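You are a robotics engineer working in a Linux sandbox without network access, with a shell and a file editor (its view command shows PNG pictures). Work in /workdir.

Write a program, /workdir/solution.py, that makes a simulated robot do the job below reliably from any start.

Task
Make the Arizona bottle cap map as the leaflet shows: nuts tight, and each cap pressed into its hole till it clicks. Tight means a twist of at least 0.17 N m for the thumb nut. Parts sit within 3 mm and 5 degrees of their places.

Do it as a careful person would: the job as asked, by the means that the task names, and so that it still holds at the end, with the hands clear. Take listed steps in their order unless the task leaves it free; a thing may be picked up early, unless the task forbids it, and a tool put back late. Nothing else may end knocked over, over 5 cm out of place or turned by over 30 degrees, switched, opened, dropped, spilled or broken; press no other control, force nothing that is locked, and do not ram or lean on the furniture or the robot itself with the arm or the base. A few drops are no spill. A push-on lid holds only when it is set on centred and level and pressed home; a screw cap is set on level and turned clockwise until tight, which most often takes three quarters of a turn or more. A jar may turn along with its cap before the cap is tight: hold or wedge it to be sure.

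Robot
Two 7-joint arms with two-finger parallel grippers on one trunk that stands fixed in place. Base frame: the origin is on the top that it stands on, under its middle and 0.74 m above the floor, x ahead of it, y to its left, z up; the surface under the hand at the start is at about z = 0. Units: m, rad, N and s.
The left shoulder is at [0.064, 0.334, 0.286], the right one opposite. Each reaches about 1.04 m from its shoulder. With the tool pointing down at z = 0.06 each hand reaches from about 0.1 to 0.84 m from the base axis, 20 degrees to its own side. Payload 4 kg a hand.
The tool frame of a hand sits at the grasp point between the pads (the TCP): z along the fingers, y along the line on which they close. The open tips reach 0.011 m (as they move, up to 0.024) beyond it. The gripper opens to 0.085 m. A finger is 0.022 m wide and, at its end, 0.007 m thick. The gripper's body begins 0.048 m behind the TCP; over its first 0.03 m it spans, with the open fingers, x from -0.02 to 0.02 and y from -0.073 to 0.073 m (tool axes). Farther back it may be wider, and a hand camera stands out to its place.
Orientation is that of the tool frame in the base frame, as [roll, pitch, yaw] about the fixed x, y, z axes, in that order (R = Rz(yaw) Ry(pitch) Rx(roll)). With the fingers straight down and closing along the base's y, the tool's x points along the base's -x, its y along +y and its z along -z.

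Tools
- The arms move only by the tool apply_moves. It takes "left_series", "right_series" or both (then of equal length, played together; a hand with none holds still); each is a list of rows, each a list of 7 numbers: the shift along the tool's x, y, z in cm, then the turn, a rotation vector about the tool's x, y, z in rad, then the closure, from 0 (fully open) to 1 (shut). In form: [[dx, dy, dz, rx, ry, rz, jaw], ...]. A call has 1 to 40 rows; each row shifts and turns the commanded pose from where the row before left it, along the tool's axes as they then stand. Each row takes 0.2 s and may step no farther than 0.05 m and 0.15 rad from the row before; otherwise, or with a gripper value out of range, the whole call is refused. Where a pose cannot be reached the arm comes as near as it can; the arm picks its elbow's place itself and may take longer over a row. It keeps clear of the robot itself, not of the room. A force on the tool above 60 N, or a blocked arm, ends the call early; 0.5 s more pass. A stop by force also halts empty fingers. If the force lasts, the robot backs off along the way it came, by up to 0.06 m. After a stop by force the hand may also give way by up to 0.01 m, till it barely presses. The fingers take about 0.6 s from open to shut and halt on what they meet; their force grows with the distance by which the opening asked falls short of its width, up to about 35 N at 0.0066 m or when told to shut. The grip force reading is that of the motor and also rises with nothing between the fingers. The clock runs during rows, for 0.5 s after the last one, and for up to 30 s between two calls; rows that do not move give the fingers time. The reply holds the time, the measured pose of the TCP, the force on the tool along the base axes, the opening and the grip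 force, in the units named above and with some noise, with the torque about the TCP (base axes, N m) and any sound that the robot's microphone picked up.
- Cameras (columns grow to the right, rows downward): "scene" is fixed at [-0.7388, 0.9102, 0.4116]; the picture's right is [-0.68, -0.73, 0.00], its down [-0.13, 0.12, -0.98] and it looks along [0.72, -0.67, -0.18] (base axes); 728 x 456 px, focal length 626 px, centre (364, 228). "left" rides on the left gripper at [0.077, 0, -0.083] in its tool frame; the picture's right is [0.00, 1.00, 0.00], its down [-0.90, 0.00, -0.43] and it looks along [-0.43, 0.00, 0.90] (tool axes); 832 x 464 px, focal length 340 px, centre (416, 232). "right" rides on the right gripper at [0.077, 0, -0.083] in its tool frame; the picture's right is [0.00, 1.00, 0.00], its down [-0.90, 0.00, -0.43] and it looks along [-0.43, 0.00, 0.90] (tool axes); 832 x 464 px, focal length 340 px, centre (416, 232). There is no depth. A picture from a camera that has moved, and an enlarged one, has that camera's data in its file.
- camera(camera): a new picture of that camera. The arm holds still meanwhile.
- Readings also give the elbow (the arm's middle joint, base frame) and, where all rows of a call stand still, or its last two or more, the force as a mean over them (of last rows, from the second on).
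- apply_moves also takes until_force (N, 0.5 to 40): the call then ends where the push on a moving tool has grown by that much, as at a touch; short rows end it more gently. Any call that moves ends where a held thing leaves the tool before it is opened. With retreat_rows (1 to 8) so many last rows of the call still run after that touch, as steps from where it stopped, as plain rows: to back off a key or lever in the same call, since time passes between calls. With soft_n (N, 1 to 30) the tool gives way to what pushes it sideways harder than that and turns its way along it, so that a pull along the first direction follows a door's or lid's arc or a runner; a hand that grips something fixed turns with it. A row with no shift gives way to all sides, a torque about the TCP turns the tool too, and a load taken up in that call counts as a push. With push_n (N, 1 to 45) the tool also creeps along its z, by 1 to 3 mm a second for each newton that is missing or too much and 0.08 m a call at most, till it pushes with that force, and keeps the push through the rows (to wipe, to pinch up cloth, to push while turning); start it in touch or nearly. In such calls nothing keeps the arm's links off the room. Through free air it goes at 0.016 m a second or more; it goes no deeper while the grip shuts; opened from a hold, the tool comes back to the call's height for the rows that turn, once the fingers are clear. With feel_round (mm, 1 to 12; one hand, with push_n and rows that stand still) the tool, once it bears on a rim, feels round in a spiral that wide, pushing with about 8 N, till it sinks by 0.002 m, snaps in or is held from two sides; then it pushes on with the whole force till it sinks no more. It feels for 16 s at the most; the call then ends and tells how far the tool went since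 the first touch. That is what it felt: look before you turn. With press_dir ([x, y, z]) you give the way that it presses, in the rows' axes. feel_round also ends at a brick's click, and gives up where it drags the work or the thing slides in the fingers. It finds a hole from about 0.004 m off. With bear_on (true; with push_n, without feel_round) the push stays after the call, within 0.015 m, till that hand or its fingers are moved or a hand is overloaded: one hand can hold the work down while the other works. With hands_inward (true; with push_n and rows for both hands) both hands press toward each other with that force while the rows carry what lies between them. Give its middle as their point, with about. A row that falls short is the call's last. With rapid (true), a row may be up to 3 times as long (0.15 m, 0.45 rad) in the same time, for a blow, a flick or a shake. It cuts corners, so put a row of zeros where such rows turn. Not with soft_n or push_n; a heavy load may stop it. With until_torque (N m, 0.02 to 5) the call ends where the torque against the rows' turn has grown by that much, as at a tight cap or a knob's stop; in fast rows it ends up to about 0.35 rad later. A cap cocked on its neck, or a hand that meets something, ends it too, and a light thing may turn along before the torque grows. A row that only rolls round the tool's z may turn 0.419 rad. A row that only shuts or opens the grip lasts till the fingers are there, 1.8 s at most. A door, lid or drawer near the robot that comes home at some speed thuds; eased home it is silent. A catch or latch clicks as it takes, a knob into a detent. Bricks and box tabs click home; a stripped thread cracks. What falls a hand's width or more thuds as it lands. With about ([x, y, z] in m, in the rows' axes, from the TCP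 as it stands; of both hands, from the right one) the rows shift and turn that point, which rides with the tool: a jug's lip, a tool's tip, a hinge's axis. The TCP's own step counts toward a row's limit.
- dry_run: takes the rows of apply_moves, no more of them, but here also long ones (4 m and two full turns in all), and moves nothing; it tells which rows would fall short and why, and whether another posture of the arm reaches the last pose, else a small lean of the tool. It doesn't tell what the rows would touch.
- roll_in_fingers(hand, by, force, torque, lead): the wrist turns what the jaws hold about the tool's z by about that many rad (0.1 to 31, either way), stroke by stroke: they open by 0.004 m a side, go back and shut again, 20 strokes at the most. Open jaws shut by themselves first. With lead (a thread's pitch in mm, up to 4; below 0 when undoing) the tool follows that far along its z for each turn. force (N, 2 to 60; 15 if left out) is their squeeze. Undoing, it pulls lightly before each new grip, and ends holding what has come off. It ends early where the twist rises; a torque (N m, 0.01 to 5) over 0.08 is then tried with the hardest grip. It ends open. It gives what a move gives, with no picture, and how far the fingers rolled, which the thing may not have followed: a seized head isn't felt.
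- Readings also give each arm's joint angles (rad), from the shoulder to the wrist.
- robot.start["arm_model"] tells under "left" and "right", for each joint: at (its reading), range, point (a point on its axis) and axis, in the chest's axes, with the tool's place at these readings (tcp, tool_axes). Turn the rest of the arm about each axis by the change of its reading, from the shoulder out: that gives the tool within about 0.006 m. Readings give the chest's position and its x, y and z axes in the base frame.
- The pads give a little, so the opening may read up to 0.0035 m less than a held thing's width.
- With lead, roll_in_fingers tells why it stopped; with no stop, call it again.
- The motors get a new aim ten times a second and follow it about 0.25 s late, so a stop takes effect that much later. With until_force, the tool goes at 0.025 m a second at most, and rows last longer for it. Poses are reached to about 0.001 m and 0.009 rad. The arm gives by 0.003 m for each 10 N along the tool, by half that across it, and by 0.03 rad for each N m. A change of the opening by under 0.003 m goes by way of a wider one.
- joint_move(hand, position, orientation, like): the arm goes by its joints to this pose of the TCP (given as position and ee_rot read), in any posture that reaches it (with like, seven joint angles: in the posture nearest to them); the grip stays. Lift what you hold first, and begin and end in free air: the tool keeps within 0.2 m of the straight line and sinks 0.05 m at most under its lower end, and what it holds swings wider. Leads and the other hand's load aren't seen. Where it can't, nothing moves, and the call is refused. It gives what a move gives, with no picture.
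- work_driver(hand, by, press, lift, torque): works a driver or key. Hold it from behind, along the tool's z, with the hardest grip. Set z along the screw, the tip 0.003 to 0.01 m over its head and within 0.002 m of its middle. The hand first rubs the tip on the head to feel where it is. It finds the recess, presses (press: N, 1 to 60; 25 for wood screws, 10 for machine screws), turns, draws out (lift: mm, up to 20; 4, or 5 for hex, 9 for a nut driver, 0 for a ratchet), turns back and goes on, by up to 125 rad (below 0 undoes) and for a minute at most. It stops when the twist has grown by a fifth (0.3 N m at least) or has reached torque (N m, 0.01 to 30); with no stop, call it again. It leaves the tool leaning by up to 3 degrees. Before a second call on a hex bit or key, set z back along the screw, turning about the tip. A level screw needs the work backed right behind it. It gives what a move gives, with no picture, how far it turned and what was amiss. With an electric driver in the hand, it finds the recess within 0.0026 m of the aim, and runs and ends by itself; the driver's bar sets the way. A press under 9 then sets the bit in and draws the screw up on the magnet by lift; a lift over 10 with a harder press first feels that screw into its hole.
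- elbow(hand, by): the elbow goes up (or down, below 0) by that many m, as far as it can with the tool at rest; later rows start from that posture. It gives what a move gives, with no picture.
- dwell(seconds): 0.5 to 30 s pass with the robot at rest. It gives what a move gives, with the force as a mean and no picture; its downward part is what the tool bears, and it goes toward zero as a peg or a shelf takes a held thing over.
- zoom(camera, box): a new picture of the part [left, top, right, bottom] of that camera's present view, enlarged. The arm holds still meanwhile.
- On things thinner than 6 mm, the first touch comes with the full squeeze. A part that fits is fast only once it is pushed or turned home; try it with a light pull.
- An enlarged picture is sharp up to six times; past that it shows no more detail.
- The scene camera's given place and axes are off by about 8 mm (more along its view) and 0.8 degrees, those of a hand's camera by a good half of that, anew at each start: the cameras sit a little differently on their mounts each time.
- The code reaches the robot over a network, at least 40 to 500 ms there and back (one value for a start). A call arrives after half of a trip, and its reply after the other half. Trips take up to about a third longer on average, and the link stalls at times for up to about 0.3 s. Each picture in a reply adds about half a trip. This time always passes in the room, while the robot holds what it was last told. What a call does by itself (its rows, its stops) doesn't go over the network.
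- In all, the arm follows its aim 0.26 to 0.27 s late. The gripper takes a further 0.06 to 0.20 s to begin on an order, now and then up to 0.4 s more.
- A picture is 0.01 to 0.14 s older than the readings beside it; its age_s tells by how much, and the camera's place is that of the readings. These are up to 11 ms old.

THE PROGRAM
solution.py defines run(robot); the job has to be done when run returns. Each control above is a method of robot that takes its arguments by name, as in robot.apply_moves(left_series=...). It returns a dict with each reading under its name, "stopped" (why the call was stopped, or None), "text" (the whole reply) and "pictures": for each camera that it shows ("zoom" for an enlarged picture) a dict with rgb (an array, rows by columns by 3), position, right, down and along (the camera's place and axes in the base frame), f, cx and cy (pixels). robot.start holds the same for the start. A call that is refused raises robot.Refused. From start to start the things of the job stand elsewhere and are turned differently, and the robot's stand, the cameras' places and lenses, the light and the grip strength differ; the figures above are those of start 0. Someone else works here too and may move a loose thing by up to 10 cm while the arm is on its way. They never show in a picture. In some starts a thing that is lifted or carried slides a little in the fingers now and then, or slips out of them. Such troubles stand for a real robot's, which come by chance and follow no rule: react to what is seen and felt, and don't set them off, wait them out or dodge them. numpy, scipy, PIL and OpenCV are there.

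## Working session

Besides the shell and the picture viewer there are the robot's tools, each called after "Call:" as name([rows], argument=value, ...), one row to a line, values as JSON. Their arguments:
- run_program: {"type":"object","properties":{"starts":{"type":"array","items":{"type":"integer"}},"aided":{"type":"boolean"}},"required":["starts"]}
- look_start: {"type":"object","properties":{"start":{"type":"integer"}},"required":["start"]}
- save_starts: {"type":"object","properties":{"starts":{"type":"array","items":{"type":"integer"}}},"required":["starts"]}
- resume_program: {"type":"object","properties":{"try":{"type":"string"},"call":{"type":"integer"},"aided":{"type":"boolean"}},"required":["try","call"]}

Start 0 reads:
clock: 0.0
left_position: [0.3752, -0.027, 0.2527]
left_ee_rot: [3.142, 0.0, 3.141]
left_contact_force: [0.7, 0.3, -0.3]
left_moment: [-0.01, -0.03, 0.01]
left_gripper_width: 0.0851
left_grasp_force: 0.0
left_joint angles: [0.806, 0.443, -0.058, 1.466, 0.026, 1.234, 2.274]
left_elbow: [0.1905, 0.2035, 0.6686]
right_position: [0.4666, -0.5039, 0.3098]
right_ee_rot: [-3.142, 0.0, 3.141]
right_contact_force: [-0.7, 0.0, -0.8]
right_moment: [-0.02, 0.02, -0.03]
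right_gripper_width: 0.0854
right_grasp_force: 0.2
right_joint angles: [0.099, 0.372, 0.742, 1.473, -0.253, 1.395, -2.489]
right_elbow: [0.2153, -0.3215, 0.678]
chest position: [0.0, -0.0, 0.2859]
chest axes: [[1.0, 0.0, 0.0], [0.0, 1.0, 0.0], [0.0, 0.0, 1.0]]
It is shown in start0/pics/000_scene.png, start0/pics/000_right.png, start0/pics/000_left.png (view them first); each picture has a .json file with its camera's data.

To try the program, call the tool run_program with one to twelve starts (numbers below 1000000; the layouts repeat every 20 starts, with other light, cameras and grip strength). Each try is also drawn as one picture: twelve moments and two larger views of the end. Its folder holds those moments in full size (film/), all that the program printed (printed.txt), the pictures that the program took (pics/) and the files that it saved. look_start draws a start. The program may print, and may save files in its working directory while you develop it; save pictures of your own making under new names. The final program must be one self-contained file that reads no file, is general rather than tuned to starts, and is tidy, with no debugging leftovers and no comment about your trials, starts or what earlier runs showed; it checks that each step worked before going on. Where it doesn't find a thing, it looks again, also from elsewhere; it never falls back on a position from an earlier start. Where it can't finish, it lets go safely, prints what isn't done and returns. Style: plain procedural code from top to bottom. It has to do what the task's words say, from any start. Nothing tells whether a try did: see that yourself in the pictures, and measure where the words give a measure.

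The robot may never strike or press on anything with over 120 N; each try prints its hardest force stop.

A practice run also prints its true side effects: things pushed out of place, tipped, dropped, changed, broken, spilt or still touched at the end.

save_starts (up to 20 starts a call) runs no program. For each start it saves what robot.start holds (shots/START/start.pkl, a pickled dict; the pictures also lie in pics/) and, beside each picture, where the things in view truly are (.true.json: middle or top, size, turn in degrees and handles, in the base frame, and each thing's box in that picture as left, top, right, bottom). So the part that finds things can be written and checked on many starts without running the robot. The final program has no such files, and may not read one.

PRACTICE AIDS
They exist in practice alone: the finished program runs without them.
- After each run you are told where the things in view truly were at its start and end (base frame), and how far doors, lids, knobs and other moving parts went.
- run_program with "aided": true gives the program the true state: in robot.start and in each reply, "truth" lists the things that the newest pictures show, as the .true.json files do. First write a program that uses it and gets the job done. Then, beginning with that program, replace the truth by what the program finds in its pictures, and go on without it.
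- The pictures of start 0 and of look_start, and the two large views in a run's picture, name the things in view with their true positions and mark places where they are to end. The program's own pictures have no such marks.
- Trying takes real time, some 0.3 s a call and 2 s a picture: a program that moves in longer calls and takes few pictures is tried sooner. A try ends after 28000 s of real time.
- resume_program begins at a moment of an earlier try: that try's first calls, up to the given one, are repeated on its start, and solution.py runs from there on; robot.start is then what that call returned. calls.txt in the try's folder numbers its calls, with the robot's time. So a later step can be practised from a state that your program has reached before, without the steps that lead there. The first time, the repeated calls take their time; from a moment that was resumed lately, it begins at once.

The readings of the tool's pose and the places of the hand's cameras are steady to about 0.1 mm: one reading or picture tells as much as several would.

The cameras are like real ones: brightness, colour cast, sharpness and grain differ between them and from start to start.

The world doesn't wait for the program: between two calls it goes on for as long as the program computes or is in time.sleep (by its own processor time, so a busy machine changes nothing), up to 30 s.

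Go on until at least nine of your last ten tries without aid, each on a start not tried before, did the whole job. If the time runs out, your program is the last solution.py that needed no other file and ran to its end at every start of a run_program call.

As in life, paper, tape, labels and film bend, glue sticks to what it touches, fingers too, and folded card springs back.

```bash
cd /workdir; ls -laR . | head -50; cat start0/pics/*.json; nproc; free -g; python3 -V
```

```text
.:
total 16
drwxr-xr-x  4 agent agent 4096 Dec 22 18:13 .
drwxr-xr-x 22 root  root  4096 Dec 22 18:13 ..
drwxr-xr-x  2 agent agent 4096 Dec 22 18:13 pics
drwxr-xr-x  3 agent agent 4096 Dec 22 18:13 start0

./pics:
total 8
drwxr-xr-x 2 agent agent 4096 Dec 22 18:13 .
drwxr-xr-x 4 agent agent 4096 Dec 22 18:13 ..

./start0:
total 12
drwxr-xr-x 3 agent agent 4096 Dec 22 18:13 .
drwxr-xr-x 4 agent agent 4096 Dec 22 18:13 ..
drwxr-xr-x 2 agent agent 4096 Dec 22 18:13 pics

./start0/pics:
total 1296
drwxr-xr-x 2 agent agent   4096 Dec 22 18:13 .
drwxr-xr-x 3 agent agent   4096 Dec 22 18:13 ..
-rw-r--r-- 1 agent agent    197 Jan  1  1970 000_left.json
-rw-r--r-- 1 agent agent 474379 Jan  1  1970 000_left.png
-rw-r--r-- 1 agent agent    198 Jan  1  1970 000_right.json
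-rw-r--r-- 1 agent agent 399746 Jan  1  1970 000_right.png
-rw-r--r-- 1 agent agent    200 Jan  1  1970 000_scene.json
-rw-r--r-- 1 agent agent 427169 Jan  1  1970 000_scene.png
{"position": [0.2987, -0.0268, 0.3363], "right": [-0.0004, 1.0, -0.001], "down": [0.9027, 0.0008, 0.4303], "along": [0.4303, -0.0007, -0.9027], "f": 339.5, "cx": 416.0, "cy": 232.0, "age_s": 0.045}{"position": [0.3899, -0.5041, 0.3934], "right": [-0.0004, 1.0, -0.0011], "down": [0.9027, 0.0009, 0.4303], "along": [0.4303, -0.0009, -0.9027], "f": 339.5, "cx": 416.0, "cy": 232.0, "age_s": 0.038}{"position": [-0.7388, 0.9102, 0.4116], "right": [-0.6792, -0.7339, 0.0], "down": [-0.1301, 0.1204, -0.9842], "along": [0.7223, -0.6685, -0.1772], "f": 626.4, "cx": 364.0, "cy": 228.0, "age_s": 0.026}2
               total        used        free      shared  buff/cache   available
Mem:               3           0           3           0           0           3
Swap:              0           0           0
Python 3.13.15
```

View /workdir/start0/pics/000_scene.png

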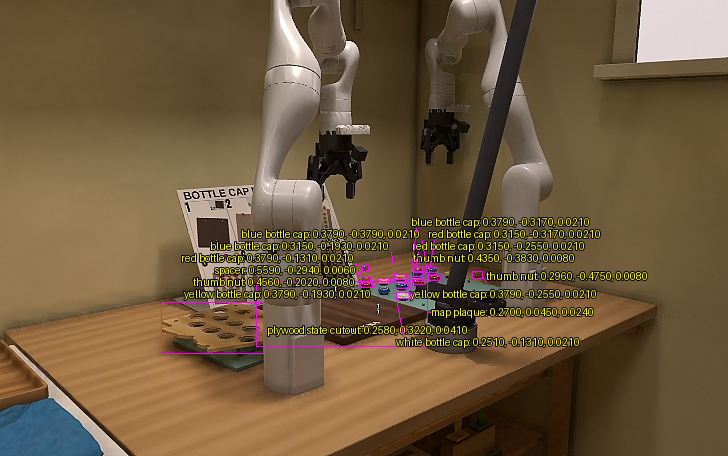

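View /workdir/start0/pics/000_right.png

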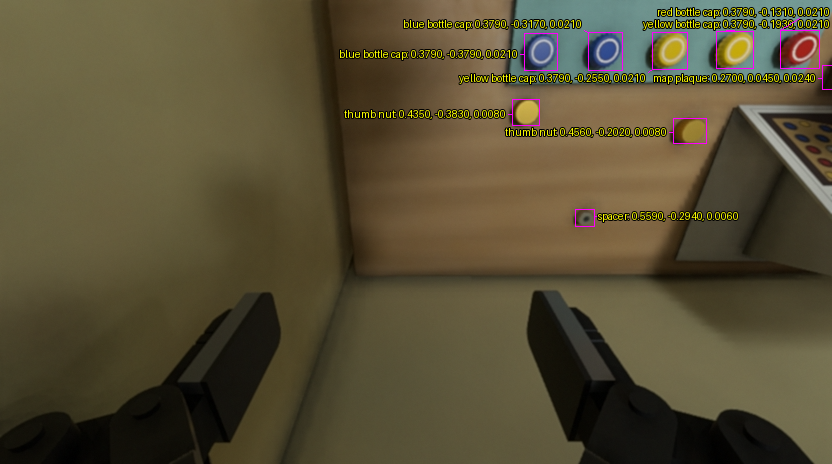

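View /workdir/start0/pics/000_left.png

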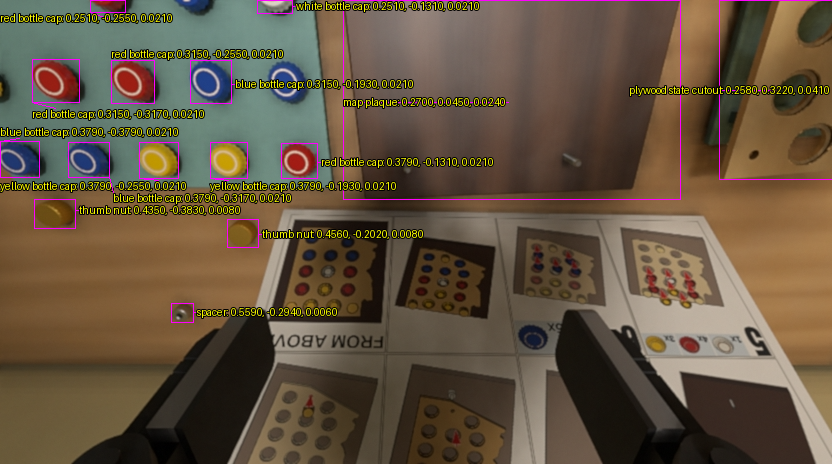

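Call:
save_starts(starts=[0,1,2,3,4,5,6,7,8,9,10,11,12,13,14,15,16,17,18,19])

```text
shots/0: start.pkl, pics/000_scene.true.json, pics/000_right.true.json, pics/000_left.true.json
shots/1: start.pkl, pics/000_scene.true.json, pics/000_right.true.json, pics/000_left.true.json
shots/2: start.pkl, pics/000_scene.true.json, pics/000_right.true.json, pics/000_left.true.json
shots/3: start.pkl, pics/000_scene.true.json, pics/000_right.true.json, pics/000_left.true.json
shots/4: start.pkl, pics/000_scene.true.json, pics/000_right.true.json, pics/000_left.true.json
shots/5: start.pkl, pics/000_scene.true.json, pics/000_right.true.json, pics/000_left.true.json
shots/6: start.pkl, pics/000_scene.true.json, pics/000_right.true.json, pics/000_left.true.json
shots/7: start.pkl, pics/000_scene.true.json, pics/000_right.true.json, pics/000_left.true.json
shots/8: start.pkl, pics/000_scene.true.json, pics/000_right.true.json, pics/000_left.true.json
shots/9: start.pkl, pics/000_scene.true.json, pics/000_right.true.json, pics/000_left.true.json
shots/10: start.pkl, pics/000_scene.true.json, pics/000_right.true.json, pics/000_left.true.json
shots/11: start.pkl, pics/000_scene.true.json, pics/000_right.true.json, pics/000_left.true.json
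shots/12: start.pkl, pics/000_scene.true.json, pics/000_right.true.json, pics/000_left.true.json
shots/13: start.pkl, pics/000_scene.true.json, pics/000_right.true.json, pics/000_left.true.json
shots/14: start.pkl, pics/000_scene.true.json, pics/000_right.true.json, pics/000_left.true.json
shots/15: start.pkl, pics/000_scene.true.json, pics/000_right.true.json, pics/000_left.true.json
shots/16: start.pkl, pics/000_scene.true.json, pics/000_right.true.json, pics/000_left.true.json
shots/17: start.pkl, pics/000_scene.true.json, pics/000_right.true.json, pics/000_left.true.json
shots/18: start.pkl, pics/000_scene.true.json, pics/000_right.true.json, pics/000_left.true.json
shots/19: start.pkl, pics/000_scene.true.json, pics/000_right.true.json, pics/000_left.true.json
```

Call:
look_start(start=1)

```text
clock: 0.0
left_position: [0.3758, 0.023, 0.2675]
left_ee_rot: [-3.14, 0.002, -3.141]
left_contact_force: [0.6, -0.3, 0.0]
left_moment: [0.05, -0.01, -0.01]
left_gripper_width: 0.0851
left_grasp_force: 0.0
left_joint angles: [0.833, 0.346, 0.091, 1.564, -0.033, 1.23, 2.403]
left_elbow: [0.16, 0.2262, 0.6812]
right_position: [0.421, -0.3437, 0.2867]
right_ee_rot: [3.141, 0.002, -3.14]
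right_contact_force: [-0.4, -0.1, 1.1]
right_moment: [-0.03, -0.01, -0.02]
right_gripper_width: 0.0852
right_grasp_force: 0.2
right_joint angles: [-2.243, -0.792, -1.299, 1.733, -0.759, 1.646, -2.162]
right_elbow: [0.2422, -0.0846, 0.5769]
chest position: [-0.0001, 0.0001, 0.2858]
chest axes: [[1.0, 0.0, 0.0], [0.0, 1.0, 0.0], [0.0, 0.0, 1.0]]
pictures: runs/002_start1/pics/000_scene.png, runs/002_start1/pics/000_right.png, runs/002_start1/pics/000_left.png
```

```bash
cd /workdir; ls shots/0 shots/0/pics; for f in shots/0/pics/*.true.json; do echo $f; cat $f; echo; done; python3 -c "
import pickle
s=pickle.load(open('shots/0/start.pkl','rb'))
for k,v in s.items():
    if k=='pictures':
        for c,p in v.items(): print(c,{a:(b if a!='rgb' else b.shape) for a,b in p.items()})
    else: print(k,repr(v))
"; pip list 2>/dev/null
```

```text
shots/0:
pics
start.pkl

shots/0/pics:
000_left.json
000_left.png
000_left.true.json
000_right.json
000_right.png
000_right.true.json
000_scene.json
000_scene.png
000_scene.true.json
shots/0/pics/000_left.true.json
{"time_s": 0.0, "things": [{"name": "map plaque", "centre": [0.27, 0.045, 0.024], "size": [0.25, 0.28, 0.047], "yaw": -88.0, "tilt": 0, "foot_top_z": [0.0, 0.047], "box": [343, 0, 680, 199]}, {"name": "plywood state cutout", "centre": [0.258, 0.322, 0.041], "size": [0.202, 0.24, 0.006], "yaw": -85.0, "tilt": 0, "foot_top_z": [0.038, 0.044], "box": [719, 0, 832, 179]}, {"name": "spacer", "centre": [0.559, -0.294, 0.006], "size": [0.018, 0.018, 0.012], "yaw": -152.0, "tilt": 0, "foot_top_z": [0.0, 0.012], "box": [171, 303, 193, 322]}, {"name": "thumb nut", "centre": [0.296, -0.475, 0.008], "size": [0.025, 0.025, 0.015], "yaw": -18.0, "tilt": 0, "foot_top_z": [0.0, 0.015]}, {"name": "thumb nut", "centre": [0.435, -0.383, 0.008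], "size": [0.025, 0.025, 0.015], "yaw": 80.0, "tilt": 0, "foot_top_z": [0.0, 0.015], "box": [34, 199, 75, 228]}, {"name": "thumb nut", "centre": [0.456, -0.202, 0.008], "size": [0.025, 0.025, 0.015], "yaw": 150.0, "tilt": 0, "foot_top_z": [0.0, 0.015], "box": [227, 219, 258, 247]}, {"name": "yellow bottle cap", "centre": [0.379, -0.193, 0.021], "size": [0.032, 0.03, 0.006], "yaw": 0.0, "tilt": 0, "foot_top_z": [0.018, 0.024], "box": [210, 142, 247, 178]}, {"name": "red bottle cap", "centre": [0.379, -0.131, 0.021], "size": [0.032, 0.03, 0.006], "yaw": 0.0, "tilt": 0, "foot_top_z": [0.018, 0.024], "box": [281, 143, 317, 178]}, {"name": "yellow bottle cap", "centre": [0.379, -0.255, 0.021], "size": [0.032, 0.03, 0.006], "yaw": 0.0, "tilt": 0, "foot_top_z": [0.018, 0.024], "box": [139, 142, 178, 178]}, {"name": "red bottle cap", "centre": [0.251, -0.255, 0.021], "size": [0.032, 0.03, 0.006], "yaw": 0.0, "tilt": 0, "foot_top_z": [0.018, 0.024], "box": [90, 0, 125, 12]}, {"name": "red bottle cap", "centre": [0.315, -0.255, 0.021], "size": [0.032, 0.03, 0.006], "yaw": 0.0, "tilt": 0, "foot_top_z": [0.018, 0.024], "box": [111, 60, 154, 103]}, {"name": "white bottle cap", "centre": [0.251, -0.131, 0.021], "size": [0.032, 0.03, 0.006], "yaw": 0.0, "tilt": 0, "foot_top_z": [0.018, 0.024], "box": [257, 0, 292, 13]}, {"name": "red bottle cap", "centre": [0.315, -0.317, 0.021], "size": [0.032, 0.03, 0.006], "yaw": 0.0, "tilt": 0, "foot_top_z": [0.018, 0.024], "box": [32, 59, 79, 102]}, {"name": "blue bottle cap", "centre": [0.315, -0.193, 0.021], "size": [0.032, 0.03, 0.006], "yaw": 0.0, "tilt": 0, "foot_top_z": [0.018, 0.024], "box": [190, 60, 231, 103]}, {"name": "blue bottle cap", "centre": [0.379, -0.379, 0.021], "size": [0.032, 0.03, 0.006], "yaw": 0.0, "tilt": 0, "foot_top_z":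 [0.018, 0.024], "box": [0, 141, 39, 177]}, {"name": "blue bottle cap", "centre": [0.379, -0.317, 0.021], "size": [0.032, 0.03, 0.006], "yaw": 0.0, "tilt": 0, "foot_top_z": [0.018, 0.024], "box": [68, 142, 109, 177]}]}
shots/0/pics/000_right.true.json
{"time_s": 0.0, "things": [{"name": "map plaque", "centre": [0.27, 0.045, 0.024], "size": [0.25, 0.28, 0.047], "yaw": -88.0, "tilt": 0, "foot_top_z": [0.0, 0.047], "box": [822, 65, 832, 89]}, {"name": "plywood state cutout", "centre": [0.258, 0.322, 0.041], "size": [0.202, 0.24, 0.006], "yaw": -85.0, "tilt": 0, "foot_top_z": [0.038, 0.044]}, {"name": "spacer", "centre": [0.559, -0.294, 0.006], "size": [0.018, 0.018, 0.012], "yaw": -152.0, "tilt": 0, "foot_top_z": [0.0, 0.012], "box": [575, 209, 594, 226]}, {"name": "thumb nut", "centre": [0.296, -0.475, 0.008], "size": [0.025, 0.025, 0.015], "yaw": -18.0, "tilt": 0, "foot_top_z": [0.0, 0.015]}, {"name": "thumb nut", "centre": [0.435, -0.383, 0.008], "size": [0.025, 0.025, 0.015], "yaw": 80.0, "tilt": 0, "foot_top_z": [0.0, 0.015], "box": [512, 99, 539, 125]}, {"name": "thumb nut", "centre": [0.456, -0.202, 0.008], "size": [0.025, 0.025, 0.015], "yaw": 150.0, "tilt": 0, "foot_top_z": [0.0, 0.015], "box": [673, 118, 706, 143]}, {"name": "yellow bottle cap", "centre": [0.379, -0.193, 0.021], "size": [0.032, 0.03, 0.006], "yaw": 0.0, "tilt": 0, "foot_top_z": [0.018, 0.024], "box": [716, 31, 753, 68]}, {"name": "red bottle cap", "centre": [0.379, -0.131, 0.021], "size": [0.032, 0.03, 0.006], "yaw": 0.0, "tilt": 0, "foot_top_z": [0.018, 0.024], "box": [780, 30, 819, 68]}, {"name": "yellow bottle cap", "centre": [0.379, -0.255, 0.021], "size": [0.032, 0.03, 0.006], "yaw": 0.0, "tilt": 0, "foot_top_z": [0.018, 0.024], "box": [652, 32, 687, 69]}, {"name": "red bottle cap", "centre":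 [0.251, -0.255, 0.021], "size": [0.032, 0.03, 0.006], "yaw": 0.0, "tilt": 0, "foot_top_z": [0.018, 0.024]}, {"name": "red bottle cap", "centre": [0.315, -0.255, 0.021], "size": [0.032, 0.03, 0.006], "yaw": 0.0, "tilt": 0, "foot_top_z": [0.018, 0.024]}, {"name": "white bottle cap", "centre": [0.251, -0.131, 0.021], "size": [0.032, 0.03, 0.006], "yaw": 0.0, "tilt": 0, "foot_top_z": [0.018, 0.024]}, {"name": "red bottle cap", "centre": [0.315, -0.317, 0.021], "size": [0.032, 0.03, 0.006], "yaw": 0.0, "tilt": 0, "foot_top_z": [0.018, 0.024]}, {"name": "blue bottle cap", "centre": [0.315, -0.193, 0.021], "size": [0.032, 0.03, 0.006], "yaw": 0.0, "tilt": 0, "foot_top_z": [0.018, 0.024]}, {"name": "blue bottle cap", "centre": [0.379, -0.379, 0.021], "size": [0.032, 0.03, 0.006], "yaw": 0.0, "tilt": 0, "foot_top_z": [0.018, 0.024], "box": [524, 33, 557, 70]}, {"name": "blue bottle cap", "centre": [0.379, -0.317, 0.021], "size": [0.032, 0.03, 0.006], "yaw": 0.0, "tilt": 0, "foot_top_z": [0.018, 0.024], "box": [588, 32, 622, 70]}]}
shots/0/pics/000_scene.true.json
{"time_s": 0.0, "things": [{"name": "map plaque", "centre": [0.27, 0.045, 0.024], "size": [0.25, 0.28, 0.047], "yaw": -88.0, "tilt": 0, "foot_top_z": [0.0, 0.047], "box": [256, 281, 427, 346]}, {"name": "plywood state cutout", "centre": [0.258, 0.322, 0.041], "size": [0.202, 0.24, 0.006], "yaw": -85.0, "tilt": 0, "foot_top_z": [0.038, 0.044], "box": [161, 302, 263, 353]}, {"name": "spacer", "centre": [0.559, -0.294, 0.006], "size": [0.018, 0.018, 0.012], "yaw": -152.0, "tilt": 0, "foot_top_z": [0.0, 0.012], "box": [362, 265, 368, 271]}, {"name": "thumb nut", "centre": [0.296, -0.475, 0.008], "size": [0.025, 0.025, 0.015], "yaw": -18.0, "tilt": 0, "foot_top_z": [0.0, 0.015], "box": [472, 271, 482, 278]}, {"name": "thumb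 nut", "centre": [0.435, -0.383, 0.008], "size": [0.025, 0.025, 0.015], "yaw": 80.0, "tilt": 0, "foot_top_z": [0.0, 0.015], "box": [413, 267, 422, 272]}, {"name": "thumb nut", "centre": [0.456, -0.202, 0.008], "size": [0.025, 0.025, 0.015], "yaw": 150.0, "tilt": 0, "foot_top_z": [0.0, 0.015], "box": [361, 276, 370, 282]}, {"name": "yellow bottle cap", "centre": [0.379, -0.193, 0.021], "size": [0.032, 0.03, 0.006], "yaw": 0.0, "tilt": 0, "foot_top_z": [0.018, 0.024], "box": [377, 278, 390, 283]}, {"name": "red bottle cap", "centre": [0.379, -0.131, 0.021], "size": [0.032, 0.03, 0.006], "yaw": 0.0, "tilt": 0, "foot_top_z": [0.018, 0.024], "box": [360, 282, 372, 287]}, {"name": "yellow bottle cap", "centre": [0.379, -0.255, 0.021], "size": [0.032, 0.03, 0.006], "yaw": 0.0, "tilt": 0, "foot_top_z": [0.018, 0.024], "box": [394, 274, 406, 279]}, {"name": "red bottle cap", "centre": [0.251, -0.255, 0.021], "size": [0.032, 0.03, 0.006], "yaw": 0.0, "tilt": 0, "foot_top_z": [0.018, 0.024]}, {"name": "red bottle cap", "centre": [0.315, -0.255, 0.021], "size": [0.032, 0.03, 0.006], "yaw": 0.0, "tilt": 0, "foot_top_z": [0.018, 0.024], "box": [412, 279, 425, 284]}, {"name": "white bottle cap", "centre": [0.251, -0.131, 0.021], "size": [0.032, 0.03, 0.006], "yaw": 0.0, "tilt": 0, "foot_top_z": [0.018, 0.024], "box": [396, 292, 410, 298]}, {"name": "red bottle cap", "centre": [0.315, -0.317, 0.021], "size": [0.032, 0.03, 0.006], "yaw": 0.0, "tilt": 0, "foot_top_z": [0.018, 0.024], "box": [428, 275, 440, 280]}, {"name": "blue bottle cap", "centre": [0.315, -0.193, 0.021], "size": [0.032, 0.03, 0.006], "yaw": 0.0, "tilt": 0, "foot_top_z": [0.018, 0.024], "box": [395, 283, 408, 288]}, {"name": "blue bottle cap", "centre": [0.379, -0.379, 0.021], "size": [0.032, 0.03, 0.006], "yaw": 0.0, "tilt":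 0, "foot_top_z": [0.018, 0.024], "box": [426, 267, 437, 272]}, {"name": "blue bottle cap", "centre": [0.379, -0.317, 0.021], "size": [0.032, 0.03, 0.006], "yaw": 0.0, "tilt": 0, "foot_top_z": [0.018, 0.024], "box": [411, 271, 422, 276]}]}
stopped None
text 'clock: 0.0\nleft_position: [0.3752, -0.027, 0.2527]\nleft_ee_rot: [3.142, 0.0, 3.141]\nleft_contact_force: [0.7, 0.3, -0.3]\nleft_moment: [-0.01, -0.03, 0.01]\nleft_gripper_width: 0.0851\nleft_grasp_force: 0.0\nleft_joint angles: [0.806, 0.443, -0.058, 1.466, 0.026, 1.234, 2.274]\nleft_elbow: [0.1905, 0.2035, 0.6686]\nright_position: [0.4666, -0.5039, 0.3098]\nright_ee_rot: [-3.142, 0.0, 3.141]\nright_contact_force: [-0.7, 0.0, -0.8]\nright_moment: [-0.02, 0.02, -0.03]\nright_gripper_width: 0.0854\nright_grasp_force: 0.2\nright_joint angles: [0.099, 0.372, 0.742, 1.473, -0.253, 1.395, -2.489]\nright_elbow: [0.2153, -0.3215, 0.678]\nchest position: [0.0, -0.0, 0.2859]\nchest axes: [[1.0, 0.0, 0.0], [0.0, 1.0, 0.0], [0.0, 0.0, 1.0]]'
clock 0.0
left_position [0.3752, -0.027, 0.2527]
left_ee_rot [3.142, 0.0, 3.141]
left_contact_force [0.7, 0.3, -0.3]
left_moment [-0.01, -0.03, 0.01]
left_gripper_width 0.0851
left_grasp_force 0.0
left_joint angles [0.806, 0.443, -0.058, 1.466, 0.026, 1.234, 2.274]
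left_elbow [0.1905, 0.2035, 0.6686]
right_position [0.4666, -0.5039, 0.3098]
right_ee_rot [-3.142, 0.0, 3.141]
right_contact_force [-0.7, 0.0, -0.8]
right_moment [-0.02, 0.02, -0.03]
right_gripper_width 0.0854
right_grasp_force 0.2
right_joint angles [0.099, 0.372, 0.742, 1.473, -0.253, 1.395, -2.489]
right_elbow [0.2153, -0.3215, 0.678]
chest position [0.0, -0.0, 0.2859]
chest axes [[1.0, 0.0, 0.0], [0.0, 1.0, 0.0], [0.0, 0.0, 1.0]]
scene {'position': array([-0.7388,  0.9102,  0.4116]), 'right': array([-0.6792, -0.7339,  0.    ]), 'down': array([-0.1301,  0.1204, -0.9842]), 'along': array([ 0.7223, -0.6685, -0.1772]), 'f': 626.4, 'cx': 364.0, 'cy': 228.0, 'age_s': 0.026, 'rgb': (456, 728, 3)}
right {'position': array([ 0.3899, -0.5041,  0.3934]), 'right': array([-4.0e-04,  1.0e+00, -1.1e-03]), 'down': array([9.027e-01, 9.000e-04, 4.303e-01]), 'along': array([ 4.303e-01, -9.000e-04, -9.027e-01]), 'f': 339.5, 'cx': 416.0, 'cy': 232.0, 'age_s': 0.038, 'rgb': (464, 832, 3)}
left {'position': array([ 0.2987, -0.0268,  0.3363]), 'right': array([-4.e-04,  1.e+00, -1.e-03]), 'down': array([9.027e-01, 8.000e-04, 4.303e-01]), 'along': array([ 4.303e-01, -7.000e-04, -9.027e-01]), 'f': 339.5, 'cx': 416.0, 'cy': 232.0, 'age_s': 0.045, 'rgb': (464, 832, 3)}
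arm_model {'left': {'at': [0.80652, 0.44314, -0.05777, 1.46608, 0.02635, 1.23325, 2.27416], 'range': [[-3.05433, 3.05433], [-2.19911, 2.19911], [-3.05433, 3.05433], [0.03491, 2.53073], [-3.05433, 3.05433], [-2.04204, 2.04204], [-3.05433, 3.05433]], 'point': [[0.06, 0.33, -0.1283], [0.0639, 0.3337, 0.0], [0.1309, 0.273, 0.1901], [0.1885, 0.2037, 0.3803], [0.3109, 0.0496, 0.3114], [0.3754, -0.0267, 0.2763], [0.3752, -0.0268, 0.1088]], 'axis': [[0.0, 0.0, -1.0], [0.7219, 0.692, 0.0], [0.2967, -0.3095, 0.9034], [0.7568, 0.6532, -0.0248], [0.6103, -0.7196, -0.3314], [0.7627, 0.6468, 0.0], [-0.0001, 0.0001, -1.0]], 'slides': [False, False, False, False, False, False, False], 'tcp': [0.3752, -0.0268, -0.0332], 'tool_axes': [[-1.0, 0.0, 0.0001], [0.0, 1.0, 0.0001], [-0.0001, 0.0001, -1.0]]}, 'right': {'at': [0.10018, 0.3721, 0.74229, 1.47288, -0.25237, 1.39434, -2.48936], 'range': [[-3.05433, 3.05433], [-2.19911, 2.19911], [-3.05433, 3.05433], [0.03491, 2.53073], [-3.05433, 3.05433], [-2.04204, 2.04204], [-3.05433, 3.05433]], 'point': [[0.06, -0.33, -0.1283], [0.0605, -0.3353, 0.0], [0.1373, -0.334, 0.196], [0.2169, -0.3213, 0.3904], [0.3835, -0.4408, 0.3523], [0.4665, -0.5039, 0.3337], [0.4666, -0.5038, 0.1662]], 'axis': [[0.0, 0.0, 1.0], [-0.1, 0.995, 0.0], [-0.3618, -0.0364, -0.9315], [0.5529, 0.7962, -0.2458], [-0.7824, 0.5975, 0.1756], [0.607, 0.7947, 0.0], [0.0, 0.0, 1.0]], 'slides': [False, False, False, False, False, False, False], 'tcp': [0.4666, -0.5038, 0.0242], 'tool_axes': [[-1.0, 0.0, 0.0], [0.0, 1.0, 0.0], [0.0, 0.0, -1.0]]}}
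```

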